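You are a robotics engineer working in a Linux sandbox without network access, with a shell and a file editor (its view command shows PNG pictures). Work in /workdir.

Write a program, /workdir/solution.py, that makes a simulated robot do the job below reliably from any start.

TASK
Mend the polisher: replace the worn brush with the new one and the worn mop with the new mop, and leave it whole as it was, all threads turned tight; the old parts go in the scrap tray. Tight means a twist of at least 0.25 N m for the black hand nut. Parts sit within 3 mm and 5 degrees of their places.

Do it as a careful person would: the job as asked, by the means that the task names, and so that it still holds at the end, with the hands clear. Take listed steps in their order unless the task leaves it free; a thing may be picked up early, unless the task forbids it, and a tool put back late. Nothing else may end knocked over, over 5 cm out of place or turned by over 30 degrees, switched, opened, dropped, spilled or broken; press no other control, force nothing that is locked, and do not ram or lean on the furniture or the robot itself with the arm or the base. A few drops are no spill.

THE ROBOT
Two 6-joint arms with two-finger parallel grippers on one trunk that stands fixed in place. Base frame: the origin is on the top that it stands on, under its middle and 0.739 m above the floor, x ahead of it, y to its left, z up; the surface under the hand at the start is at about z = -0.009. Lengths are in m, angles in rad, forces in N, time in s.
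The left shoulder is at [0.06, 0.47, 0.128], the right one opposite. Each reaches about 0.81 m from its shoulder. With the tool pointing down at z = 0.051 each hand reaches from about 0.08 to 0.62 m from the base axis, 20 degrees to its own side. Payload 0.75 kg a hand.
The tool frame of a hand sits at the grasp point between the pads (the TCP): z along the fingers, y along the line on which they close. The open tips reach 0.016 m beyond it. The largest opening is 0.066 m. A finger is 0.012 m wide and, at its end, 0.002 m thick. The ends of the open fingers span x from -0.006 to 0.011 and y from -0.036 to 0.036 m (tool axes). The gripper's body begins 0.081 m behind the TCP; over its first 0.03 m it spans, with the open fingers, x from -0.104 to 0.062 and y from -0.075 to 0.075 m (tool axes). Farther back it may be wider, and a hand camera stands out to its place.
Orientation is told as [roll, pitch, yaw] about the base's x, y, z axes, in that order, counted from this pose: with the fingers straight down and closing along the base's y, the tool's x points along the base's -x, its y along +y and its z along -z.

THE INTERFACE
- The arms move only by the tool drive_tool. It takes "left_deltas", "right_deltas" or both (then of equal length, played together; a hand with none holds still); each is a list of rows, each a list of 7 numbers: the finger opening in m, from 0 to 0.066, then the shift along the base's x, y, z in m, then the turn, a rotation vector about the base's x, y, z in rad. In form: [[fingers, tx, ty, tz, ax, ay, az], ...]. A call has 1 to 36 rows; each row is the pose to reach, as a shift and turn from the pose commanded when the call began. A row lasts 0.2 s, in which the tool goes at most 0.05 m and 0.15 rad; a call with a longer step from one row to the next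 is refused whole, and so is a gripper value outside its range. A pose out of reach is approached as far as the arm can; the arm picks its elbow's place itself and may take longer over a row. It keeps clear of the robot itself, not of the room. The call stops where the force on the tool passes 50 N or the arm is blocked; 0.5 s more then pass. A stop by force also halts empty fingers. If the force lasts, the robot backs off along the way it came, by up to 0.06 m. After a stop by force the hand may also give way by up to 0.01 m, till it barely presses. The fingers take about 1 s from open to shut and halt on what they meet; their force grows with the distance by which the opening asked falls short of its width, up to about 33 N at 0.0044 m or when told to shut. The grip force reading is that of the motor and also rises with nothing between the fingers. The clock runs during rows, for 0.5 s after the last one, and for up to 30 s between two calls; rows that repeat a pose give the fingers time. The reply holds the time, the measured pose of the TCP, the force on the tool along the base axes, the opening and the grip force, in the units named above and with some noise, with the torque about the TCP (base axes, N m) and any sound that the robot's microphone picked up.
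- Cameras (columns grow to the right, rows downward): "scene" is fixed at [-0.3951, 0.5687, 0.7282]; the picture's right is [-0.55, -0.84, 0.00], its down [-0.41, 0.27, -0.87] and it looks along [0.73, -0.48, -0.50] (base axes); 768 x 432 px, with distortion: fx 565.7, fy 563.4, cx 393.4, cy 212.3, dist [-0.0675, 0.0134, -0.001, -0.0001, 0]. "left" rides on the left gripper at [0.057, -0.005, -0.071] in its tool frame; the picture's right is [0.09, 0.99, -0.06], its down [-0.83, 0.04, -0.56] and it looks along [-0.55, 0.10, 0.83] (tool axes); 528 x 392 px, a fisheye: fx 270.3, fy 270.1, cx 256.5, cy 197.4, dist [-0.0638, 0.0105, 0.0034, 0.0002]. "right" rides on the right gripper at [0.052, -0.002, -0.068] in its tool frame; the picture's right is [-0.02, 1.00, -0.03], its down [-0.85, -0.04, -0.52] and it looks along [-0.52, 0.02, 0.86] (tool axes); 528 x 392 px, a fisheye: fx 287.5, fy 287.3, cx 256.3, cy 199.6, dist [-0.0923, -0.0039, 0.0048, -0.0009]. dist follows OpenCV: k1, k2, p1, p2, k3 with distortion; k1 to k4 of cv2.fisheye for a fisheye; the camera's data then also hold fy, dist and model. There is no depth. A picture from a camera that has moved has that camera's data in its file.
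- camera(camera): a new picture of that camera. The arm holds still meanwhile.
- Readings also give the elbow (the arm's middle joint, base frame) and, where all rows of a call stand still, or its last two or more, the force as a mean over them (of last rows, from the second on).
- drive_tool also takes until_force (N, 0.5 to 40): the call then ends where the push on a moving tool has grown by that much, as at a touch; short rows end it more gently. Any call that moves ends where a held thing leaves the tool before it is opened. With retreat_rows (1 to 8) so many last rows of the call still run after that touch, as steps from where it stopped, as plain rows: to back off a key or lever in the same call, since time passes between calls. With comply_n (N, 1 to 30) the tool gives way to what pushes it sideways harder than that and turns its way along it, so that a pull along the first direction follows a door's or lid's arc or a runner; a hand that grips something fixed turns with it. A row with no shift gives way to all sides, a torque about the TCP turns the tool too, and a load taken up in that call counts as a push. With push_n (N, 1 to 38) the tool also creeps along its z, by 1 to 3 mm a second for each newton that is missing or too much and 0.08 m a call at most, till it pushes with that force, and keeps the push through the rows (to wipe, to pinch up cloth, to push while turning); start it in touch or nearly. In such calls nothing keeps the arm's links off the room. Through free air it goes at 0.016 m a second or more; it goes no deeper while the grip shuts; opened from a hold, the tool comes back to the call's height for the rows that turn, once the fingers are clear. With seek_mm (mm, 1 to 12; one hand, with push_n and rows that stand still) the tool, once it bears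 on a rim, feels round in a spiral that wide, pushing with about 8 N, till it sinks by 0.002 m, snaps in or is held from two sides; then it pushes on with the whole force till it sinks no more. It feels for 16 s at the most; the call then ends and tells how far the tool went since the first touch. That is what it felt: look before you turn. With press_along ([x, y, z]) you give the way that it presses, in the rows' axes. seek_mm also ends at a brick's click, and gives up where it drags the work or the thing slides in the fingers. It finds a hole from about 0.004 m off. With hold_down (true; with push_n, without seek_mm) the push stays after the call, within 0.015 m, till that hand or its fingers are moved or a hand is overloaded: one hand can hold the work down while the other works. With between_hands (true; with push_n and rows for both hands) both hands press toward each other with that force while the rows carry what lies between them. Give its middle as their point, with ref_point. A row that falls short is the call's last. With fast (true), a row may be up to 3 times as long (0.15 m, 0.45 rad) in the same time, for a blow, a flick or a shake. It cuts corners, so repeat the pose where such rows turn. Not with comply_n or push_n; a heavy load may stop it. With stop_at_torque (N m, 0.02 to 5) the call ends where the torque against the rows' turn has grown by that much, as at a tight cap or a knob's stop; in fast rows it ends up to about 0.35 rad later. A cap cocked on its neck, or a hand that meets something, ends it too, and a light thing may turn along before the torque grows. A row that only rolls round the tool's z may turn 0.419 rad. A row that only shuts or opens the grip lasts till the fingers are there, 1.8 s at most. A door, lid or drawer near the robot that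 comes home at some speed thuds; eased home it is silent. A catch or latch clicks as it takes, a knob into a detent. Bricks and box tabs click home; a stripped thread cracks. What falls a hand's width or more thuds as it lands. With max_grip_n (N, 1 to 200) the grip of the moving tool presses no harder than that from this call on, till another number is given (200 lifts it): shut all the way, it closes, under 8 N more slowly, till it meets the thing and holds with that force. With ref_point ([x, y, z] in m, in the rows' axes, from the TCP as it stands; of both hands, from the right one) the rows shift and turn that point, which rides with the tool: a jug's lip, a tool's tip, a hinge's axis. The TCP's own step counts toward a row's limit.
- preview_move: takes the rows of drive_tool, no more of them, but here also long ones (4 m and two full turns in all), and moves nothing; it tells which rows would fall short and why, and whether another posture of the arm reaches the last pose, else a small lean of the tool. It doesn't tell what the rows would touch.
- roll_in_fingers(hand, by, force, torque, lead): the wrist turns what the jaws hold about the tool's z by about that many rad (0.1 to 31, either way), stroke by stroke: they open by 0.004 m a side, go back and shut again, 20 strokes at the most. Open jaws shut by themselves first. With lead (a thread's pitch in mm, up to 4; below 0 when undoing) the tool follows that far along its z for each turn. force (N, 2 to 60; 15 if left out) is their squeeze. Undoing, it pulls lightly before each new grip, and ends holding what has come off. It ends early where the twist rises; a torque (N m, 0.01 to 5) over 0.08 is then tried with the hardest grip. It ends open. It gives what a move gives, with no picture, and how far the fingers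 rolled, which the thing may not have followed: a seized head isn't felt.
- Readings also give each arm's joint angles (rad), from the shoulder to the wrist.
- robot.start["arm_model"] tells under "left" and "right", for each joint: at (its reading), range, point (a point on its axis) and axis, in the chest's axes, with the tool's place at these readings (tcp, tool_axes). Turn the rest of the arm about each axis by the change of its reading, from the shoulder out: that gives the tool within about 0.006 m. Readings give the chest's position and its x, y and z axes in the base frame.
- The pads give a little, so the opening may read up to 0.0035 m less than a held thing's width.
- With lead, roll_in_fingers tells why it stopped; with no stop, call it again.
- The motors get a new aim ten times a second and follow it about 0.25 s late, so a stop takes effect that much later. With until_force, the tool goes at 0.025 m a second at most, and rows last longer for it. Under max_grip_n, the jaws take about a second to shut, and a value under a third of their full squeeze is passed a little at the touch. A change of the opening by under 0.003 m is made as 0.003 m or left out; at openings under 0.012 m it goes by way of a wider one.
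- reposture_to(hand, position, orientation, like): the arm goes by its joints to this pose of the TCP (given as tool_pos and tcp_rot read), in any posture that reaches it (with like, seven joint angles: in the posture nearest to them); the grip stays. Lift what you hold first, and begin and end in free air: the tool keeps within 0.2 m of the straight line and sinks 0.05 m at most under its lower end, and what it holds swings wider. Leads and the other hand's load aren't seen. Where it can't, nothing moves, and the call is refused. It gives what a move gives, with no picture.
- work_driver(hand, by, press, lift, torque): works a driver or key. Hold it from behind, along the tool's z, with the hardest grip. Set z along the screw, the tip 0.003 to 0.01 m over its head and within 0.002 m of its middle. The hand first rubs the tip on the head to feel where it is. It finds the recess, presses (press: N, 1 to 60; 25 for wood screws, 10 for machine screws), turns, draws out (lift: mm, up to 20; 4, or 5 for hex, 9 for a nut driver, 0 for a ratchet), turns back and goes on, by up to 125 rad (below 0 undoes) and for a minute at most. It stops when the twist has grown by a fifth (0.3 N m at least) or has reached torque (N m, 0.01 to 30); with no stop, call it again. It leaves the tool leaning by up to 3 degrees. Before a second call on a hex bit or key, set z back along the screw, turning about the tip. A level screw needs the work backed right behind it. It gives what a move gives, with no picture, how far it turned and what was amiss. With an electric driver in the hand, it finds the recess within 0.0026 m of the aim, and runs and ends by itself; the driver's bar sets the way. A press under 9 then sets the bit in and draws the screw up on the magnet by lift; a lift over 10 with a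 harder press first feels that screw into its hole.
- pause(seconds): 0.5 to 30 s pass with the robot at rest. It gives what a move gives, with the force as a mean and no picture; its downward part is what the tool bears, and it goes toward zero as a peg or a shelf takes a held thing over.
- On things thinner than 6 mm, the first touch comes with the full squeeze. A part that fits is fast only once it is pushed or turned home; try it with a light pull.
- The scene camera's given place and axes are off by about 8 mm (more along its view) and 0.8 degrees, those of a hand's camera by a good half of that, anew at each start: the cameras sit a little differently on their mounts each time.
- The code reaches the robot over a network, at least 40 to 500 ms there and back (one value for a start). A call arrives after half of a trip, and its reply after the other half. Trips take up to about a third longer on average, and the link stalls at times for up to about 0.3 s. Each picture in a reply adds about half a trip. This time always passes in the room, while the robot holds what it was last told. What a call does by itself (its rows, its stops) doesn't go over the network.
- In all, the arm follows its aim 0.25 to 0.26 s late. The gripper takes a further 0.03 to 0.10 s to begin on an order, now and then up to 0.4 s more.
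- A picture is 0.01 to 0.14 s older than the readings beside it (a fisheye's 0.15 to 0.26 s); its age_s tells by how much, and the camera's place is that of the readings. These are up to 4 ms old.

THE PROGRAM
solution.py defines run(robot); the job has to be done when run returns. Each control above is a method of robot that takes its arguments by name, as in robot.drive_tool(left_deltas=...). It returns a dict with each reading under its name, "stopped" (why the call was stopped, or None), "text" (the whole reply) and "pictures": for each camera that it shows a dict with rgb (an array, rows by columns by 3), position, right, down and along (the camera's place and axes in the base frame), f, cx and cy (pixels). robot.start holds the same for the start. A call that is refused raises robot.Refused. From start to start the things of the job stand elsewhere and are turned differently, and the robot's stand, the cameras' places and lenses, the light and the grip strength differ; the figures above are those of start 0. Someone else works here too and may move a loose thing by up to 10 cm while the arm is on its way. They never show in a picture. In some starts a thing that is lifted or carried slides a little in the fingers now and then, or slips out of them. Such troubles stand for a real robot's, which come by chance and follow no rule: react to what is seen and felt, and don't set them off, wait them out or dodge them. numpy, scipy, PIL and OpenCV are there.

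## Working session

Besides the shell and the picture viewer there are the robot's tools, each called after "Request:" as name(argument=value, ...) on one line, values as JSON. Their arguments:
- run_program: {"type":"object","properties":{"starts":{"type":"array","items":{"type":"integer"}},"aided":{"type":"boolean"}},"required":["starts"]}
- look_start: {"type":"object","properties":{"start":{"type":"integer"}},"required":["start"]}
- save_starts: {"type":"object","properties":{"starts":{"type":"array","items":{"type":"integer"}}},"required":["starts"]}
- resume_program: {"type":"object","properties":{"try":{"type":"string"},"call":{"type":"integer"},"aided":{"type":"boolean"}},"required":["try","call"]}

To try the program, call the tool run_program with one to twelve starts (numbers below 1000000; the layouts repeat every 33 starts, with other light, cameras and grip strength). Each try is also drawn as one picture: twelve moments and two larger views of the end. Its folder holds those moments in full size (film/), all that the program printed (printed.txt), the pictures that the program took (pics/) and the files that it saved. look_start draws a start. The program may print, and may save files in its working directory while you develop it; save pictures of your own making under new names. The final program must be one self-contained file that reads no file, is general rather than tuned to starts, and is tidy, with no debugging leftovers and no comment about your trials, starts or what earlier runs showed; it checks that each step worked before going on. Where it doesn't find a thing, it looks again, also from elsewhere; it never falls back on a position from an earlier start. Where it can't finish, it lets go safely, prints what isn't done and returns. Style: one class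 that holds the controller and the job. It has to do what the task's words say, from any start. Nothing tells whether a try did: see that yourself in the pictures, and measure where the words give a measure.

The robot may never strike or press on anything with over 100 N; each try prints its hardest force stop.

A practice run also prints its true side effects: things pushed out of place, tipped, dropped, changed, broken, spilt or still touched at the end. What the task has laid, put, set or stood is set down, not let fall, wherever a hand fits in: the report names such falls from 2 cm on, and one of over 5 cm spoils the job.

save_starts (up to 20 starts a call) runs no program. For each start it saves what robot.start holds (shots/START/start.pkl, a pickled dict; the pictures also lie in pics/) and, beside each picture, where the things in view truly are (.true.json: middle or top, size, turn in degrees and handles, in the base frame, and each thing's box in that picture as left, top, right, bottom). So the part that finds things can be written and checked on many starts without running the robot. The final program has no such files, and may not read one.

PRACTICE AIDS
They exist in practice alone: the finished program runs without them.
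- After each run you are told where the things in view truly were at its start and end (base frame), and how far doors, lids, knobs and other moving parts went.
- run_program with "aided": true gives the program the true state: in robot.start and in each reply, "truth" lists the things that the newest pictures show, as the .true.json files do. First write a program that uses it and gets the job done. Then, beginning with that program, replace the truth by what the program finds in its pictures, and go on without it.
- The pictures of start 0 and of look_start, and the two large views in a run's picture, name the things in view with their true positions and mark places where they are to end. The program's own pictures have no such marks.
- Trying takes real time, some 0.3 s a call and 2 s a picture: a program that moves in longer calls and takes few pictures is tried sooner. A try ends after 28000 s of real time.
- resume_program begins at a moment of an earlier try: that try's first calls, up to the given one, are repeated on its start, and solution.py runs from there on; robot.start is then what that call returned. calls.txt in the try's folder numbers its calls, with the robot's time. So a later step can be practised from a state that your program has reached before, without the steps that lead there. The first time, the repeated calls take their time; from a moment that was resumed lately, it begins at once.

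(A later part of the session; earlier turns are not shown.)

```bash
cd /workdir && wc src/c_job.py && head -c 28000 src/c_job.py
```

```text
  626  3800 33968 src/c_job.py
    def calibrate_round(self, arm, point):
        """Calibrates the arm on pictures taken from all round a point; returns them."""
        heading, views = self.heading(arm, point), []
        for back, aside, above, lean, roll in [
                (0.15, 0, 0.12, 0.1, 0), (0.07, 0.07, 0.06, 0.2, -0.7), (0.03, 0.09, 0.09, 0.35, -1.2),
                (0.06, 0.04, 0.12, 0.4, -0.6), (0.08, 0, 0.08, 0.5, 0), (0.04, -0.09, 0.08, 0.3, 1.2),
                (0.08, -0.08, 0.05, 0.2, 0.7), (0.13, 0, 0.02, 0.1, 0), (0.09, 0, -0.01, 0.55, 0),
                (0.05, 0, 0.055, 0.3, 0)]:
            spot = point + turn(heading * UP) @ [-back, aside, above]
            self.line(arm, spot, tool_axes(heading, max(lean, self.lean_for(arm, spot)), roll))
            views.append(self.look(arm))
        return self.calibrate(arm, views)

    def views_from(self, arm, spot):
        """Two pictures from one spot, with the camera swung to either side."""
        self.travel(arm, spot)
        arm.opening, views = WIDE_OPEN, []
        for angle in (-0.75, 0.75):
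            self.roll(arm, angle)
            views.append(self.look(arm))
        self.roll(arm, 0)
        return views

    def find_polisher(self):
        """Roughly where the spindle's tip is, going by the polisher's green body."""
        arm = self.right
        ground = lattice(0.35 + span(0.25, 0.004), span(0.35, 0.004), [0.04])[:, :, 0]
        for spot in ([0.22, -0.22, 0.34], [0.25, -0.12, 0.36], [0.32, -0.25, 0.34]):
            self.travel(arm, np.array(spot), tool_axes(self.heading(arm, spot), 0.15))
            colours, shown = plan_view(self.look(arm), ground)
            greenness = np.log(colours + 8) @ [-0.7, 1, -0.3]
            green = shown & (greenness > np.percentile(greenness[shown], 75) + 0.1)
            cover = cv2.GaussianBlur(green * 1.0, (0, 0), 10)
            if cover.max() > 0.25:
                body = green & (np.linalg.norm(ground - ground.reshape(-1, 3)[cover.argmax()], axis=2) < 0.15)
                return np.r_[np.percentile(ground[body][:, :2], [3, 97], axis=0).mean(0), 1e-3 * SPINDLE_HEIGHT]
        raise RuntimeError("the polisher isn't to be seen")

    def seat(self, part):
        """The state of a part that is on the spindle, or of the next one once it is there."""
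        below = self.mounted[:self.mounted.index(part)] if part in self.mounted else self.mounted
        top = stack_top(below + [part]) + self.nut_rise * (part is NUT)
        return np.r_[on_part(self.spindle, top * UP), self.spindle[3:]]

    def adopt(self, *fits):
        """Takes the best of these fits of the stack for true; tells whether it is good enough for that."""
        fit = max(fits, key=lambda other: other.score)
        self.note('stack', fit.state[[0, 1, 2, 6]], [(len(f.parts), round(float(f.score), 2), round(float(getattr(f, 'nut', 0)), 2)) for f in fits], 'rise', 1e3 * (getattr(fit, 'nut_top', np.nan) - self.spindle[2]) / self.scale - 4.5)  #D
        if fit.score > 0.25:
            self.mounted = fit.parts
            self.spindle = np.r_[fit.state[:2], self.spindle[2], fit.state[3:]]
            if NUT in fit.parts:
                self.nut_rise = 1e3 * (fit.nut_top - self.spindle[2]) / self.scale - stack_top(fit.parts)
        return fit.score > 0.25

    def on_spindle(self, part):
        """Looks afresh where the spindle is, and tells whether this part is the top one on it."""
        below = [other for other in self.mounted if other is not part]
        for across in (0.012, 0.12, 0.012, 0.06, 0.012):
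            views = self.views_from(self.right, self.spindle[:3] + 0.045 * UP)
            found = self.adopt(*(fit_stack(parts, self.spindle, views, across, 0.002)
                                 for parts in (below, below + [part])))
            if found and across < 0.02:
                return part in self.mounted
            if not found and across > 0.1:
                self.spindle[:2] = self.find_polisher()[:2]
        raise RuntimeError("the spindle doesn't look as it should")

    def survey(self):
        for arm in (self.left, self.right):
            self.command_pose(arm, *self.rest_pose(arm))
        self.spindle[:3] = self.find_polisher()
        views = self.calibrate_round(self.right, self.spindle[:3])
        fit = fit_stack(self.mounted, self.spindle, views, 0.05, 0.026, 0.03)
        if not self.adopt(fit):
            raise RuntimeError("the polisher's spindle isn't to be seen")
        self.spindle = fit.state
        self.board = self.spindle[2] - 1e-3 * self.scale * SPINDLE_HEIGHT
        self.rest(self.right)
        self.calibrate_round(self.left, np.array([0.33, 0.22, 0.2]))
        self.rest(self.left)

    def rest_pose(self, arm):
        spot = np.array([0.3, 0.8 * arm.shoulder[1], 0.3])
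        return spot, tool_axes(self.heading(arm, spot))

    def rest(self, arm):
        self.travel(arm, *self.rest_pose(arm))

    def fit_lying(self, part, views, near, across):
        """The state of a part that lies upright near a point and how well it fits, if the pictures show it."""
        state = np.r_[near[:2], self.board + self.height(part), 0, 0, 0, self.scale]
        state = best_shift(part, state, views, across, 0.009, 0.003)
        tilts = [(0, 0)] + [0.17 * np.array([np.cos(way), np.sin(way)]) for way in np.arange(6) * np.pi / 3]
        fits = [best_shift(part, np.r_[state[:3], tilt, 0, self.scale], views, 0.003, 0.003, 0.0015) for tilt in tilts]
        state = max(fits, key=lambda fit: agreement(part, fit, views)[0])
        state = refine(part, state, views, [0.005, 0.005, 0.005, 0.1, 0.1, 0.5, 0])
        if np.hypot(*state[3:5]) * part.radius < 3:
            state = refine(part, state * [1, 1, 1, 0, 0, 1, 1], views, [0.005, 0.005, 0.005, 0, 0, 0.5, 0], (3, 2, 2))
        score = agreement(part, state, views)[0]
        self.note('lying' if across > .02 else 'twin', part.name, state[:5], round(score, 2), colouring(part, state, views), self.robot.truth.get(NAMES[part.name]))  #D
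        return (state, score) if score > 0.3 and colouring(part, state, views)[0] > part.tint else (None, 0.0)

    def close_in(self, arm, part, near):
        """Looks for a part from close by, at a point and round about; its look-alike doesn't count."""
        twin = next(other for pair in LOOK_ALIKES if part in pair for other in pair if other is not part)
        for _ in range(3):
            if not self.reaches(arm, near):
                break
            spot = kept_off(kept_off(near[:2], self.spindle[:2], 0.14), np.zeros(2), TRUNK_BERTH)
            views = self.views_from(arm, np.r_[spot, self.board + 0.06 + self.height(part)])
            state, score = self.fit_lying(part, views, near, 0.025)
            if score and score > self.fit_lying(twin, views, state, 0.015)[1]:
                self.places[part] = state[:3] - self.height(part) * UP
                return state
            before, (near, score) = near, self.fit_lying(part, views, near, 0.13)
            if score and np.linalg.norm(near[:2] - before[:2]) < 0.01:
                break
        return None

    def find_lying(self, arm, part):
        """Looks for a part on the table: where it was last, or else from higher up."""
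        side, state = np.sign(arm.shoulder[1]), self.close_in(arm, part, self.places.get(part))
        for x, y in [(0.27, 0.31), (0.18, 0.17), (0.33, 0.38), (0.35, 0.24)]:
            if state is None:
                views = self.views_from(arm, np.array([x, side * y, 0.25]))
                near = self.fit_lying(part, views, np.array([x + 0.06, side * (y - 0.06)]), 0.27)[0]
                state = self.close_in(arm, part, near)
        return state

    def reaches(self, arm, point):
        """Whether a point on the table is known, near enough for this arm and not behind the polisher."""
        if point is None or self.near_polisher(point, 0.08):
            return False
        way, to_spindle = point[:2] - arm.shoulder[:2], self.spindle[:2] - arm.shoulder[:2]
        behind = self.near_polisher(arm.shoulder[:2] + way * min(1, to_spindle @ way / (way @ way)), 0.07)
        return bool(np.linalg.norm(way) < 0.63 and not behind)

    def fit_tray(self, views, least):
        """Finds the red tray's middle and the direction of its length; tells whether the pictures show it."""
        ground = lattice(0.33 + span(0.33, 0.003), -0.33 + span(0.3, 0.003), [self.board + 0.025])[:, :, 0]
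        red, other = False, False
        for view in views:
            colours, shown = plan_view(view, ground)
            red, other = red | shown & (redness(colours) > 0.7), other | shown
        evidence, window, fits = np.where(red, 1.0, -0.4 * other), lattice(*[span(0.15, 0.003)] * 2), []
        for angle in np.radians(np.arange(-90, 90, 3)):
            along = np.array([np.cos(angle), np.sin(angle)])
            inside = np.all(np.abs(window @ [along * [1, -1], along[::-1]]) < TRAY_SIZE / 2, axis=2)
            score = cv2.filter2D(evidence, -1, inside / inside.sum(), borderType=cv2.BORDER_CONSTANT)
            if self.tray:
                off = np.linalg.norm(ground[..., :2] - self.tray[0], axis=2)
                off += 0.1 * np.linalg.norm(along - self.tray[1])
                score -= 3 * np.minimum(off, 0.01) + 0.1 * off
            fits.append((score.max(), ground.reshape(-1, 3)[score.argmax(), :2], along))
        score, *tray = max(fits, key=lambda fit: fit[0])
        self.note('tray', score, tray, self.robot.truth.get('scrap tray')); cv2.imwrite(f'tray{self.robot.n}.png', (evidence * 127 + 127).astype(np.uint8))  #D
        found = score > least
        self.tray = tray if found else self.tray
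        return found

    def find_tray(self):
        for spot in ([0.29, -0.34, 0.27], [0.35, -0.32, 0.3], [0.25, -0.28, 0.32]):
            if self.fit_tray(self.views_from(self.right, np.array(spot)), 0.3 if self.tray else 0.55):
                return
        raise RuntimeError("the scrap tray isn't to be seen")

    def tray_spot(self, part):
        """Each worn part has one half of the tray."""
        middle, along = self.tray
        return np.r_[middle + (0.052 if part is WORN_MOP else -0.052) * along, self.board + 0.004]

    def room_on_table(self, ground, views, radius):
        """For each point of a grid: the room left round a disc that stands there, and whether it is on the board."""
        edges = np.max([crispness(view, ground) for view in views], 0)
        beside = ground - self.spindle[:3]
        lines = (beside @ [1, slope, 0] + 0.16 + off for slope in span(0.2, 0.02) for off in span(0.04, 0.002))
        on_board = max(lines, key=lambda line: edges[np.abs(line) < 0.003].clip(0, 0.1).mean())
        bare = (edges >= 0) & ((edges < 0.04) | (np.abs(on_board) < 0.012))
        self.bare = np.dstack([bare * 255, bare * 255 * (np.abs(on_board) > .002), (edges >= 0) * 255]).astype(np.uint8)  #D
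        room = 0.002 * cv2.distanceTransform(np.pad(bare, 1).astype(np.uint8), cv2.DIST_L2, 5)[1:-1, 1:-1] - radius
        return np.minimum(room, np.maximum(on_board - 0.012, -on_board - radius)), on_board > 0

    def free_spot(self, arm, wish, radius):
        """A flat, bare spot near the wished one, in good reach and clear of the trunk and the polisher."""
        ground = lattice(0.15 + span(0.15, 0.002), span(0.24, 0.002) - 0.04, [self.board - 0.005])[:, :, 0]
        to_wish, to_trunk, to_spindle, to_right, to_own = (
            np.linalg.norm(ground[..., :2] - point[:2], axis=2)
            for point in (wish, (0, 0), self.spindle, self.right.shoulder, arm.shoulder))
        handy = (to_trunk > TRUNK_BERTH) & (to_spindle > 0.165) & (to_right > 0.28)
        handy &= np.maximum(to_right, to_own) < 0.58
        views = []
        for ahead, aside in [(0.03, 0.05), (0.01, 0.11), (0.04, 0.0)]:
            views += self.views_from(arm, np.r_[wish, 0.18] + [ahead, aside * np.sign(arm.shoulder[1]), 0])
            room, on_board = self.room_on_table(ground, views, radius)
            room[~handy] = -1
            best = (np.minimum(room, 0.018) + 0.4 * np.minimum(to_trunk, 0.15) - 0.1 * to_wish + (room > 0)).argmax()
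            self.note('spot', ground.reshape(-1, 3)[best], room.flat[best], on_board.flat[best]); self.bare[..., 2] *= handy; cv2.circle(self.bare, tuple(map(int, np.unravel_index(best, room.shape)[::-1])), int(radius / .002), (0, 160, 0), 1); cv2.imwrite(f'bare{self.robot.n}.png', self.bare)  #D
            if room.flat[best] > 0:
                return np.r_[ground.reshape(-1, 3)[best, :2], self.board - BOARD_THICKNESS * ~on_board.flat[best]]
        raise RuntimeError("there is no free place on the table")

    # Handling parts

    def grip_pose(self, part, state, heading, lean):
        """The tool's pose with the fingers round a part's top tier, as deep as they go."""
        axis = part_axes(state)[:, 2]
        axes = turn_onto(UP, axis) @ tool_axes(heading, lean)
        waist = -0.5e-3 * self.scale * part.tiers[0][1]
        depth = self.height(NUT) - 0.002 if part is NUT else 2 * waist
        beyond = (depth - waist - TIP_HALF_WIDTH * abs(np.sin(lean))) / np.cos(lean)
        return state[:3] - waist * axis - axes @ (FINGER_TIP - beyond * UP), axes

    def hits_stack(self, position, axes):
        """Whether the hand's body would meet the spindle or the discs on it."""
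        discs = circle(NEW_MOP.radius, stack_top(self.mounted[:3]) - 12)[0]
        points = (on_part(self.spindle, np.r_[discs, np.outer(np.arange(0, -90, -10), UP)]) - position) @ axes
        return np.any(np.all((HAND_BODY[0] < points) & (points < HAND_BODY[1]), axis=1))

    def reach_down(self, arm, position, axes, point, within, above=0.018):
        """Comes down to just above a pose, keeping one point of the tool over its place there."""
        riding = axes.T @ (point - position)
        self.line(arm, position + above * UP, axes, 0.006)
        self.centre(arm, riding, point, 2 * within)
        self.shift(arm, (position[2] + 0.003 - self.pose(arm)[0][2]) * UP, 0.005)
        self.centre(arm, riding, point, within)

    def grasp(self, arm, part, state, lean):
        poses = [self.grip_pose(part, state, self.heading(arm, state) + swing, lean)
                 for swing in sorted(span(2.4, 0.3), key=abs)]
        position, axes = min(poses, key=lambda pose: self.hits_stack(*pose))
        if self.hits_stack(position, axes):
            raise RuntimeError(f"the {part.name} lies too near the polisher")
        width = 2e-3 * self.scale * part.tiers[0][0]
        arm.opening = width + (0.009 if part is FLANGE else 0.014)
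        self.travel(arm, position + 0.03 * UP, axes)
        self.reach_down(arm, position, axes, state[:3], 0.001)
        for _ in range(3):
            too_high = self.pose(arm)[0][2] - position[2]
            if too_high > 0.0007:
                self.shift(arm, -min(too_high + 0.0005, 0.004) * UP)
        self.show(arm, 'grasp', (position, axes), NAMES[part.name])  #D
        if self.pose(arm)[0][2] > position[2] + 0.004:
            raise RuntimeError(f"the fingers don't get down round the {part.name}")
        self.set_fingers(arm, 0)
        if abs(arm.gap + 0.002 - width) > 0.0035:
            raise RuntimeError(f"the fingers didn't get the {part.name}")
        self.hold(arm, part, state)

    def hold(self, arm, part, state):
        """Notes where in the hand a part is: its top, and its axes with y along the fingers' closing."""
        position, axes = self.pose(arm)
        axis = unit(axes.T @ part_axes(state)[:, 2] * [1, 0, 1])
        arm.held = SimpleNamespace(part=part, top=axes.T @ (state[:3] - position) * [1, 0, 1],
                                   axes=np.c_[np.cross([0, 1, 0], axis), [0, 1, 0], axis])

    @staticmethod
    def in_hand_view(arm, held, view):
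        """The picture with its camera placed in the frame of a held part."""
        return SimpleNamespace(**{**vars(view), "eye": held.axes.T @ (arm.camera.eye - held.top),
                                  "axes": held.axes.T @ arm.camera.axes})

    def check_grip(self, arm):
        """Looks how the held part sits in the fingers now; returns the picture with the part left out."""
        held, view = arm.held, self.look(arm)
        close = self.in_hand_view(arm, held, view)
        shifts = lattice(span(0.005, 0.0007), [0], span(0.012, 0.0007)).reshape(-1, 3)
        fits = []
        for tilt in span(0.3, 0.1):
            for turned in range(1 + (held.part is NUT)):
                state = np.r_[0, 0, 0, 0, tilt, np.pi / 6 * turned, self.scale]
                state[:3] = shifts[agreement(held.part, state, [close], shifts).argmax()]
                fits.append(refine(held.part, state, [close], [0.002, 0.0003, 0.003, 0, 0, 0.3, 0], (3, 3, 2, 2)))
        state = max(fits, key=lambda fit: agreement(held.part, fit, [close])[0] - 0.5 * abs(fit[4]))
        self.note('inhand', held.part.name, (state[:6] * 1e3).round(1), agreement(held.part, state, [close]), self.robot.truth.get(NAMES[held.part.name]))  #D
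        if agreement(held.part, state, [close])[0] < 0.2:
            raise RuntimeError(f"the {held.part.name} doesn't sit right in the fingers")
        held.top, held.axes = held.top + held.axes @ state[:3], held.axes @ turn([state[3], state[4], 0])
        rim = project(close, on_part(state, 1.1 * outline(held.part, state, close)[0]))
        cv2.fillConvexPoly(view.clear, cv2.convexHull(rim.astype(np.int32)), 0)
        return view

    def foot(self, arm):
        """The middle of the held part's underside, in tool axes."""
        return arm.held.top - self.height(arm.held.part) * arm.held.axes[:, 2]

    def foot_level(self, arm):
        position, axes = self.pose(arm)
        return position[2] + axes[2] @ self.foot(arm)

    def upright_pose(self, arm, foot):
        """The tool's pose at which the held part stands upright on this point."""
        for swing in np.arange(0, 2, 0.25):
            axes = turn((self.heading(arm, foot) + swing) * UP) @ arm.held.axes.T
            position = foot - axes @ self.foot(arm)
            if needed_lean(arm, position + 0.04 * UP, axes, 0.004) >= 0:
                break
        return position, axes

    def lower(self, arm, level):
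        """Lowers the held part till it bears on something; tells how far above the level that is."""
        first = above = self.foot_level(arm) - level
        halts = 0
        while above > -0.015 and halts < (1 if above < 0.002 or arm.force[2] > 20 else 3):
            step = 0.004 if first - above < 0.025 else np.clip(above, 0.004, 0.01)
            self.shift(arm, -step * UP, 0.004)
            before, above = above, self.foot_level(arm) - level
            halts = halts + 1 if before - above < 0.35 * step else 0
            self.show(arm, f'lower {above * 1e3:.1f} {((self.pose(arm)[0] + self.pose(arm)[1] @ self.foot(arm) - self.spindle[:3])[:2] * 1e3).round(1)}', None, NAMES[arm.held.part.name])  #D
        return above

    def draw_up(self, arm, level):
        """Lifts the held part straight up till its foot is at this level."""
        position, axes = self.pose(arm)
        way = max(level - self.foot_level(arm), 0.008)
        arm.goal = arm.joints
        for lift in np.linspace(0.008, way, int(way / 0.03) + 2):
            self.line(arm, position + lift * UP, axes, 0.008, free=False)
            self.show(arm, 'up', (position + lift * UP, axes), NAMES[arm.held.part.name])  #D
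            if self.pose(arm)[0][2] < position[2] + lift - 0.012:
                raise RuntimeError(f"the {arm.held.part.name} sticks on the spindle")

    def shake_off(self, arm, held):
        """Raises the open hand a little and wiggles it while the part that it held still clings to a finger."""
        level, arm.goal = self.pose(arm)[0][2], arm.joints
        self.shift(arm, 0.012 * UP)
        for _ in range(12):
            views = [self.in_hand_view(arm, held, self.look(arm))]
            fits = [best_shift(held.part, np.r_[0, 0, -0.008, tilt, 0, 0, self.scale], views, 0.01, 0.011, 0.0016)
                    for tilt in span(0.16, 0.08)]
            state = max(fits, key=lambda fit: agreement(held.part, fit, views)[0])
            self.note('released', held.part.name, (state[:4] * 1e3).round(1), 'risen', round(1e3 * (self.pose(arm)[0][2] - level), 1), agreement(held.part, state, views), self.robot.truth.get(NAMES[held.part.name]))  #D
            if state[2] < (level - self.pose(arm)[0][2]) / 2 or abs(state[1]) < 0.003:
                break
            self.follow(arm, arm.goal + np.outer([0.14, 0, -0.14, 0] * 3, np.eye(6)[5]))

    def let_go(self, arm):
        """Stops pressing, opens the fingers a little and draws the hand straight up into the clear."""
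        held = arm.held
        self.bear(arm, -0.5)
        self.set_fingers(arm, max(arm.gap, 0.025) + 0.014)
        if held:
            self.shake_off(arm, held)
        position, axes = self.pose(arm)
        clear = self.spindle[2] + 0.045 if self.near_polisher(position, 0.06) else self.board + 0.07
        self.line(arm, np.maximum(position + 0.01 * UP, [-1, -1, clear]), axes, 0.015)

    def set_down(self, arm, spot):
        """Carries the held part to a spot and lowers it till it stands."""
        part = arm.held.part
        self.travel(arm, *self.upright_pose(arm, spot + 0.02 * UP))
        self.line(arm, *self.upright_pose(arm, spot + 0.007 * UP), 0.007)
        self.lower(arm, spot[2])
        self.places[part] = spot
        self.let_go(arm)

    def carry_to_tray(self, part):
        """Carries a worn part over its spot in the tray, following the tray if that was moved."""
        arm, views = self.right, []
        for _ in range(3):
            spot = self.tray_spot(part)
            self.travel(arm, *self.upright_pose(arm, spot + 0.1 * UP))
            views.append(self.check_grip(arm))
            self.fit_tray(views, 0.0)
            if np.linalg.norm(self.tray_spot(part) - spot) < 0.008:
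                break
        return spot

    def lift(self, arm, part, state, lean):
        """Grasps a lying part and looks, just above the table, whether it sits well."""
        self.grasp(arm, part, state, lean)
        self.shift(arm, 0.012 * UP)
        self.check_grip(arm)

    def hand_over(self, part):
        """The left hand fetches a part and stands it where the right hand reaches it."""
        arm = self.left
        self.rest(self.right)
        spot = self.free_spot(arm, HANDOVER, 1e-3 * self.scale * part.radius)
        state = self.find_lying(arm, part)
        if state is None:
            raise RuntimeError(f"the {part.name} isn't to be seen lying upright")
        self.lift(arm, part, state, self.lean_for(arm, state[:3]))
        self.set_down(arm, spot)
        self.rest(arm)
        self.check('handed')  #D

    def pick_up(self, part):
        """Takes a lying part into the right hand, with the lean that it needs over the spindle."""
        arm = self.right
        state = self.find_lying(arm, part) if self.reaches(arm, self.places.get(part)) else None
        if state is None:
            self.hand_over(part)
            self.on_spindle(part)
            state = self.find_lying(arm, part)
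        if state is None:
            raise RuntimeError(f"the {part.name} isn't where the left hand stood it")
        self.lift(arm, part, state, max(self.spindle_lean(part), self.lean_for(arm, state[:3])))

    def spindle_lean(self, part):
        return self.lean_for(self.right, self.spindle[:3] + (self.height(part) + 0.022) * UP)

    def slide_on(self, part):
        """Slides the held part over the spindle's tip and down to its seat."""
        arm, tip = self.right, self.spindle[:3]
        seat = self.seat(part)[2] - self.height(part)
        self.travel(arm, *self.upright_pose(arm, tip + 0.022 * UP))
        self.check('over spindle')  #D
        for tries, aside in enumerate([(0, 0), (0, 0), (1, 0), (-1, 0), (0, 1), (0, -1)]):
            self.check_grip(arm)
            aim = tip + 0.0012 * np.r_[aside, 0]
            self.reach_down(arm, *self.upright_pose(arm, aim), aim, 0.0006 if part is NUT else 0.0008, 0.008)
            if -0.008 < self.lower(arm, seat) < min(0.006, tip[2] - seat - 0.0027 + 0.0004 * tries):
                self.mounted = self.mounted + [part]
                return self.let_go(arm)
            self.draw_up(arm, tip[2] + 0.02)
        raise RuntimeError(f"the {part.name} doesn't go down the spindle")

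    # The nut

    def over_nut(self):
        """Puts the open fingers round the nut; tells how long a stroke they can make without cocking it."""
        arm = self.right
        head, lean = on_part(self.seat(NUT), -6.5 * UP), self.lean_for(arm, self.spindle[:3] + 0.012 * UP)
        axes = tool_axes(self.heading(arm, head), lean)
        arm.opening = NUT_OPENING
        self.travel(arm, head + 0.035 * UP, axes)
        self.reach_down(arm, head - 0.003 * axes[:, 2], axes, head, 0.001)
        return min(2.4, 0.22 / max(lean, 0.01))

    def face_nut(self, beside=0.0, angle=0.0):
        """Looks how high the nut stands and follows it there, to have it on the wrist's axis or just beside it."""
        arm = self.right
        self.roll(arm, angle)
        if not self.adopt(fit_stack(self.mounted, self.spindle, [self.look(arm)], 0.008, 0)):
            raise RuntimeError("the nut isn't on the spindle")
        head = on_part(self.seat(NUT), -6.5 * UP)
        for tries in range(3):
            arm.goal, too_low = arm.joints, head[2] + 0.0075 - self.pose(arm)[0][2]
            if abs(too_low) > 0.003:
                self.shift(arm, too_low * UP)
            elif tries:
                break
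            position, axes = self.pose(arm)
            self.centre(arm, np.array([beside, 0, (head - position) @ axes[:, 2]]), head, 0.001)

    def twist(self):
        """The clockwise torque with which the right wrist bears on the nut."""
        return -self.right.torque @ forward(self.right, self.right.joints)[1][:, 2]

    def stroke(self, length, force, weight=0.0, **options):
        """Turns the nut clockwise by about this angle and lets go of it; tells whether it met a stop."""
        arm = self.right
        self.roll(arm, -length / 2)
        self.set_fingers(arm, 0, force)
        if weight:
            self.bear(arm, weight)
        stopped = self.roll(arm, length / 2, **options)
        self.show(arm, f'stroke {length:.2f} twist {self.twist():.2f} q6 {arm.joints[5]:.2f} rise {self.nut_rise:.1f} pol {self.robot.truth.get("shoe polisher", {}).get("yaw")}', None, 'black hand nut')  #D
        if weight:
            self.bear(arm, 0.0)
        self.set_fingers(arm, NUT_OPENING)
        self.take_command(arm)
        return stopped

    def lifts_off(self):
        """Pulls lightly at the nut; keeps hold of it if it comes."""
        arm = self.right
        self.set_fingers(arm, 0)
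        self.hold(arm, NUT, self.seat(NUT))
        arm.goal = arm.joints
        if self.shift(arm, 0.012 * UP, 0.004) < 0.01:
            return True
        self.bear(arm, 0.3)
        self.set_fingers(arm, NUT_OPENING)
        return False

    def unscrew_nut(self):
        """Undoes the nut and ends holding it. Bearing down at first keeps the polisher from turning along."""
        short, lowest = self.over_nut(), np.inf
        for _ in range(50):
            self.face_nut()
            lowest = min(lowest, self.nut_rise)
            threaded = 2 * np.pi * (SURELY_THREADED - self.nut_rise) / THREAD_PITCH
            if self.nut_rise < min(lowest + 0.6, 1.5):
                self.stroke(-0.45, FULL_GRIP, 3.0, pace=0.1)
            elif threaded < -np.pi and self.lifts_off():
                return
            self.stroke(-np.clip(threaded, short, FULL_STROKE), LIGHT_GRIP)
        raise RuntimeError("the nut doesn't come off")

    def tighten_nut(self):
        """Turns the nut on in small steps with the middle of the pads; tells the twist that it reached.

        Each grip starts at another angle, sin
```

```bash
cd /workdir && tail -c +27700 src/c_job.py; cat mk.sh; cat dev/x7.py; ls dev; cat dev/tw.sh
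```

```text
  self.stroke(-np.clip(threaded, short, FULL_STROKE), LIGHT_GRIP)
        raise RuntimeError("the nut doesn't come off")

    def tighten_nut(self):
        """Turns the nut on in small steps with the middle of the pads; tells the twist that it reached.

        Each grip starts at another angle, since the pads can slide off the nut's corners.
        """
        arm, twists = self.right, [0.0]
        self.face_nut(FINGER_TIP[0], next(self.grip_angles))
        self.set_fingers(arm, 0)
        self.bear(arm, 3.0)
        while len(twists) < 15 and np.mean(twists[-2:]) < TIGHT_TWIST:
            self.roll(arm, arm.goal[5] + 0.02)
            twists.append(self.twist())
            self.show(arm, f'tighten twist {self.twist():.2f} q6 {arm.joints[5]:.3f} lag {arm.command[5] - arm.joints[5]:.3f} pol {self.robot.truth.get("shoe polisher", {}).get("yaw")}', None, 'black hand nut')  #D
        self.bear(arm, 0.0)
        self.set_fingers(arm, NUT_OPENING)
        return np.convolve(twists, [0.5, 0.5]).max()

    def run_nut_down(self):
        """Starts the nut on its thread and turns it with a light grip, at last slowly, till it sits firmly."""
        short, rises, stopped = self.over_nut(), [np.inf, np.inf], False
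        self.check('at nut')  #D
        for _ in range(50):
            self.face_nut()
            rises.append(self.nut_rise)
            if rises[-1] < 1.5 and (stopped or rises[-1] > rises[-3] - 0.4):
                if self.tighten_nut() > SEATED_TWIST:
                    return
                self.face_nut()
            if rises[-1] > max(rises[2] - 1.2, SURELY_THREADED):
                if stopped:
                    self.stroke(-short, LIGHT_GRIP)
                length, weight, pace = short, 1.3, 0.2
            elif rises[-1] > 2.3:
                length, weight, pace = FULL_STROKE, 0.6, 0.39
            else:
                length, weight, pace = 2.7, 0.7, 0.08
            stopped = self.stroke(length, LIGHT_GRIP, weight, pace=pace, stop_at_torque=0.15)
        raise RuntimeError("the nut doesn't run down its thread")

    # The job

    def remove(self, part):
        """Takes the top part off the spindle: a worn one into the tray, another one to the table."""
        arm = self.right
        if part in PARKING:
            spot = self.free_spot(arm, PARKING[part], 0.025)
        else:
            self.find_tray()
            spot = self.tray_spot(part)
        if self.on_spindle(part):
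            self.places[part] = spot
            if part is NUT:
                self.unscrew_nut()
            else:
                self.grasp(arm, part, self.seat(part), self.spindle_lean(part))
            self.draw_up(arm, self.spindle[2] + 0.014)
            self.mounted = self.mounted[:-1]
        else:
            self.pick_up(part)
        if part not in PARKING:
            spot = self.carry_to_tray(part)
        self.set_down(arm, spot)
        state = self.find_lying(arm, part)
        if state is None or np.linalg.norm(state[:2] - spot[:2]) > 0.025:
            raise RuntimeError(f"the {part.name} doesn't lie where it was put")

    def mount(self, part):
        """Puts a part on the spindle."""
        if part not in self.mounted:
            self.pick_up(part)
            self.slide_on(part)
        if not self.on_spindle(part):
            raise RuntimeError(f"the {part.name} isn't on the spindle")

    def fasten(self, nut):
        self.mount(nut)
        self.run_nut_down()
        if not any(self.tighten_nut() > least for least in (FIRM_TWIST, FIRM_TWIST, LEAST_TWIST, LEAST_TWIST)):
            raise RuntimeError("the nut doesn't get tight")
        self.let_go(self.right)
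        if not self.on_spindle(nut) or self.nut_rise > 2:
            raise RuntimeError("the nut doesn't sit on the flange")

    def free_hands(self):
        """Stands whatever a hand holds in a safe place, and takes both hands clear."""
        for arm in (self.left, self.right):
            part = arm.held.part if arm.held else None
            if part is None or part in self.mounted:
                if part:
                    self.lower(arm, self.seat(part)[2] - self.height(part))
                self.let_go(arm)
            else:
                if self.near_polisher(self.pose(arm)[0], 0.06):
                    self.draw_up(arm, self.spindle[2] + 0.014)
                self.set_down(arm, self.places[part])
            self.rest(arm)

    def attempt(self, step, *parts):
        """Does a step, starting it afresh after any trouble; tells whether it worked in the end."""
        for tries in range(MOST_TRIES + 1):
            try:
                if tries:
                    self.free_hands()
                    if tries == MOST_TRIES:
                        break
                    for part in parts:
                        self.on_spindle(part)
                step(*parts)
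                self.check(f'{step.__name__} {[part.name for part in parts]}')  #D
                return True
            except (RuntimeError, ValueError, self.robot.Refused) as trouble:
                print(f"Trouble: {trouble}.")
                if isinstance(trouble, self.robot.Refused):
                    self.forget_commands()
                self.note('TROUBLE', trouble); _tb.print_exc(file=self.robot.out); self.check('trouble')  #D
        return False

    def mend(self):
        steps = [(self.survey, (), "find the polisher")]
        steps += [(self.remove, (part,), f"take the {part.name} off") for part in (NUT, FLANGE)]
        steps += [(self.remove, (part,), f"put the {part.name} in the tray") for part in (WORN_MOP, WORN_BRUSH)]
        steps += [(self.mount, (part,), f"put the {part.name} on") for part in (NEW_BRUSH, NEW_MOP, FLANGE)]
        steps += [(self.fasten, (NUT,), "screw the hand nut on tight")]
        undone, stuck = [], False
        for step, parts, words in steps:
            if stuck or not self.attempt(step, *parts):
                undone.append(words)
                stuck = stuck or step != self.remove or parts[0] in self.mounted
        if not stuck:
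            self.attempt(self.free_hands)
        print("Not done: " + "; ".join(undone) + "." if undone else "The polisher is mended.")


def run(robot):
    PolisherMender(robot).mend()
#!/bin/bash
cd /workdir; cat src/a_head.py src/b_motion.py src/c_job.py dev/wrap.py dev/$1.py > solution.py; python3 -c "import solution"; date
def experiment(m):
    m.mend()
an1.py
an2.py
an3.py
an4.py
an5.py
an6.py
an7.py
ba.py
base.py
calls.py
cs.py
e1.py
e2.py
e3.py
ed.py
fing.py
fs.py
gap.py
geo.py
inh.py
jc.py
jit.py
jt.py
lo.py
mock.py
mont.py
mv.py
nt.sh
nu.py
ov.py
raw.py
sizes.py
sl.py
sm.py
tw.sh
twin.py
vis0.py
wrap.py
x1.py
x10.py
x2.py
x3.py
x4.py
x5.py
x6.py
x7.py
x8.py
x9.py
yaw.py
zj.py
#!/bin/bash
for r in "$@"; do echo -n "$r: "; grep -E " (tighten|more) " /workdir/runs/$r/notes.txt | awk '{if($1!=p+1) printf " | %s %s yaw%d:",$1,substr($3,1,1),$(NF-1); p=$1; printf " %d",$5*100+.5; y=$(NF-1); pol=$11} END{print " -> yaw",y,"pol",pol}'; done
```

```bash
cd /workdir; ls runs | tail -40
```

```text
024_start12
024_start14
024_start15
024_start4
024_start9
025_start15
026_start15
026_start16
026_start18
026_start19
026_start20
026_start27
026_start28
026_start31
027_start11
027_start16
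027_start21
027_start23
027_start24
027_start25
027_start26
027_start29
027_start30
027_start32
027_start5
028_start30
029_start30
030_start30
031_start33
031_start34
031_start35
031_start36
031_start40
031_start46
031_start47
031_start50
031_start56
031_start59
031_start62
031_start63
```

```bash
cd /workdir && sh dev/tw.sh 031_start33 031_start34 031_start35 031_start36 031_start40 031_start46 031_start47 031_start50 031_start56 031_start59 031_start62; grep -h TROUBLE runs/031_start{33,34,50}/notes.txt | cut -c1-250; cat dev/wrap.py; cat dev/raw.py dev/calls.py dev/mv.py
```

```text
031_start33:  | 751 t yaw-10: 17 21 9 14 13 16 15 9 2 -4 12 14 28 29 | 773 t yaw-11: 19 27 24 26 34 34 28 40 39 46 42 43 52 50 -> yaw -20.0 pol -84.0
031_start34:  | 711 t yaw-59: 13 17 15 20 21 26 25 19 23 25 22 23 17 20 | 733 t yaw-69: 21 27 25 16 26 17 9 7 3 2 -4 0 12 20 | 755 t yaw-69: 17 16 27 27 35 36 32 40 40 42 44 41 44 47 -> yaw -78.0 pol -91.0
031_start35:  | 688 t yaw-81: 16 26 28 33 35 35 33 38 35 39 43 46 48 45 | 708 t yaw-92: 17 41 54 56 -> yaw -93.0 pol -95.0
031_start36:  | 677 t yaw-22: 9 20 23 27 26 30 33 33 38 41 41 45 44 51 | 699 t yaw-35: 12 44 50 50 57 -> yaw -38.0 pol -83.0
031_start40:  | 726 t yaw0: 12 34 26 34 33 38 40 40 46 45 44 54 56 | 747 t yaw-11: 15 32 53 60 -> yaw -13.0 pol -96.0
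031_start46:  | 759 t yaw-16: 20 28 28 28 35 36 37 37 42 44 47 47 50 55 | 780 t yaw-27: 20 39 54 60 -> yaw -28.0 pol -84.0
031_start47:  | 794 t yaw-9: 16 22 28 29 29 32 30 35 40 37 43 41 48 49 | 814 t yaw-21: 14 32 47 49 54 52 -> yaw -24.0 pol -95.0
031_start50:  | 1020 t yaw44: 15 19 20 23 27 38 40 45 47 42 49 50 57 | 1039 t yaw32: 23 43 48 61 -> yaw 31.0 pol -66.0
031_start56:  | 880 t yaw-13: 19 21 26 27 29 29 28 34 35 32 36 33 38 33 | 900 t yaw-20: 21 29 27 24 23 15 21 37 43 45 51 49 52 59 -> yaw -24.0 pol -102.0
031_start59:  | 715 t yaw-53: 8 29 27 28 32 35 38 38 39 37 46 47 45 51 | 735 t yaw-66: 17 38 54 56 -> yaw -67.0 pol -96.0
031_start62:  | 884 t yaw138: 2 4 4 5 6 5 6 2 3 9 6 3 3 2 | 939 t yaw-25: 16 19 27 22 18 19 21 9 11 -2 -7 -4 2 18 | 986 t yaw-31: 13 4 0 -12 -7 7 15 16 21 28 19 33 26 38 | 1010 t yaw-33: 29 39 47 46 52 59 -> yaw -36.0 pol -104.0
425 601.0 TROUBLE stopped in row 1 (left hand): the force on the tool passed its limit at 50 N (the readings are from after the stop); the commanded pose is now the measured one
508 754.4 TROUBLE the fingers didn't get the hand nut
606 899.5 TROUBLE stopped in row 6 (right hand): the held thing left the tool; the commanded pose is now the measured one
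612 907.1 TROUBLE stopped in row 1 (right hand): the held thing left the tool; the commanded pose is now the measured one
528 687.9 TROUBLE the new brush doesn't go down the spindle
913 1183.5 TROUBLE stopped in row 7 (right hand): the held thing left the tool; the commanded pose is now the measured one


import time as _tm, pickle as _pk, os as _os, sys as _sys, traceback as _tb
np.set_printoptions(precision=4, suppress=True, linewidth=200)
NAMES={'hand nut':'black hand nut','flange':'steel flange','new mop':'new mop','worn mop':'worn mop','new brush':'new brush','worn brush':'worn brush'}
class _Spy:
    def __init__(s, robot, n=0):
        s.r=robot; s.start=robot.start; s.Refused=robot.Refused; s.n=n; s.log=[]; s.truth={}; s.t=0; s.out=open('notes.txt','w'); s.last={}; s.eat(robot.start)
    def eat(s,rep):
        for t in rep.get('truth') or []: s.truth[t['name']]=t
        s.t=rep.get('t',s.t); s.last.update(rep)
    def __getattr__(s,name):
        def call(**kw):
            rep=getattr(s.r,name)(**kw); s.n+=1; s.eat(rep)
            f=_sys._getframe(1); st=[]
            while f and len(st)<8: st.append(f.f_code.co_name); f=f.f_back
            s.log.append((s.n,name,kw,{k:v for k,v in rep.items() if k!='pictures'},st))
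            if rep.get('stopped'): print(s.n,s.t,'STOP',rep['stopped'],st[:6],file=s.out,flush=True)
            return rep
        return call
class _P(_pk.Pickler):
    def persistent_id(s,o): return o.name if isinstance(o,Shape) else None
class _U(_pk.Unpickler):
    def persistent_load(s,n): return [v for v in globals().values() if isinstance(v,Shape) and v.name==n][0]
def load(f): return _U(open(f,'rb')).load()
class Dev(PolisherMender):
    def note(s,*a): print(s.robot.n,s.robot.t,*[(x['centre'],x['foot_top_z'],x['yaw'],x['tilt']) if isinstance(x,dict) else x for x in a],file=s.robot.out,flush=True)
    def show(s,arm,tag='',goal=None,thing=None):
        p,R=s.pose(arm); t=s.robot.truth.get(thing)
        s.note(tag,'p',p,*(('e',((p-goal[0])*1e3).round(1),np.degrees(turn_vector(R@goal[1].T)).round(1)) if goal else ()),'F',arm.force,'T',arm.torque,'gap',arm.gap,*((t['centre'],t['foot_top_z'],t['yaw'],t['tilt']) if t else ()))
    def look(s,arm):
        v=super().look(arm); v.n=s.robot.n; v.side=arm.side; v.truth=dict(s.robot.truth); v.by=[f.name for f in _tb.extract_stack()[-6:-1]]; v.mounted=list(s.mounted); v.spindle=s.spindle; v.held=arm.held and SimpleNamespace(**vars(arm.held)); _VIEWS.append({k:x for k,x in vars(v).items() if k not in('tone','field','clear')}); return v
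    def follow(s,arm,path,free=0,**k):
        q0=arm.joints; r=super().follow(arm,path,free,**k); _MOVES.append((s.robot.n,arm.side,free,arm.command_known,q0,path[-1],arm.joints,arm.command,np.sign(path[-1]-(path[-2] if len(path)>1 else q0))*(np.abs(path[-1]-(path[-3] if len(path)>2 else q0))>.008),arm.trims)); return r
    def check(s,name):
        _P(open(f'ck_{s.robot.n}.pkl','wb')).dump({k:v for k,v in vars(s).items() if k!='robot'}); s.note('CHECKPOINT',name,_tm.strftime('%X'))
_VIEWS=[]; _MOVES=[]
def run(robot):
    if RESUME:
        m=Dev.__new__(Dev); vars(m).update(load(f'/workdir/runs/{RESUME[0]}/ck_{RESUME[1]}.pkl')); m.robot=_Spy(robot,RESUME[1])
    else: m=Dev(_Spy(robot))
    try: experiment(m)
    except Exception: _tb.print_exc(limit=-3,file=_sys.stdout); _tb.print_exc(file=m.robot.out)
    finally:
        _P(open('log.pkl','wb')).dump(dict(log=m.robot.log,views=_VIEWS,moves=_MOVES,state={k:v for k,v in vars(m).items() if k!='robot'})); m.robot.out.flush()
RESUME=None
import sys; sys.path.insert(0,'/workdir')
from solution import *
L=load(f'runs/{sys.argv[1]}/log.pkl'); th=sys.argv[4] if len(sys.argv)>4 else 'black hand nut'
for n,name,kw,rep,st in L['log']:
    if int(sys.argv[2])<=n<=int(sys.argv[3]) and name!='camera':
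        s='left' if 'left_deltas' in kw or kw.get('hand')=='left' else 'right'; rows=kw.get(s+'_deltas',[[0]*7]); t={x['name']:x for x in rep.get('truth') or []}.get(th)
        print(n,rep['t'],[b for b in st if b not in('drive','follow','route','line','look')][0],len(rows),(np.array(rows[-1])*1e3).round().astype(int).tolist(),rep[s+'_tool_pos'],'F',rep[s+'_wrist_force'],rep[s+'_finger_gap'],rep[s+'_grip_force'],t and (t['centre'],t['tilt']),[l[:60] for l in rep['text'].split('\n') if not l.startswith(('left','right','chest','t:'))])
import sys; sys.path.insert(0,'/workdir/dev')
from ov import *
L=load(f'/workdir/runs/{sys.argv[1]}/log.pkl')
for n,name,kw,r,st in L['log']:
    if int(sys.argv[2])<=n<=int(sys.argv[3]):
        side='left' if 'left_deltas' in kw or kw.get('hand')=='left' else 'right'
        print(n,r.get('t'),name[:5],len(kw.get(side+'_deltas',[])),[b for b in st if b not in('drive','follow','route','line','look')][:2],r.get(side+'_tool_pos',''),r.get(side+'_finger_gap',''),r.get('stopped') or '',[l for l in r['text'].split('\n') if not l.startswith(('left_','right_','left joints','right joints','t:','chest'))] if name!='camera' else '')
# when did a thing move: mv.py RUN name [thr]
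import sys; sys.path.insert(0,'/workdir/dev')
from ov import *
L=load(f'/workdir/runs/{sys.argv[1]}/log.pkl'); last=None; thr=float(sys.argv[3]) if len(sys.argv)>3 else .0019
for n,name,kw,r,st in L['log']:
    for t in r.get('truth') or []:
        if t['name']==sys.argv[2]:
            p=np.r_[t['centre'],t['yaw']*1e-3]
            if last is None or np.abs(p-last).max()>thr: print(n,[b for b in st if b not in('drive','follow','route','line','look')][:3],t['centre'],t['yaw'],t['tilt']); last=p
```

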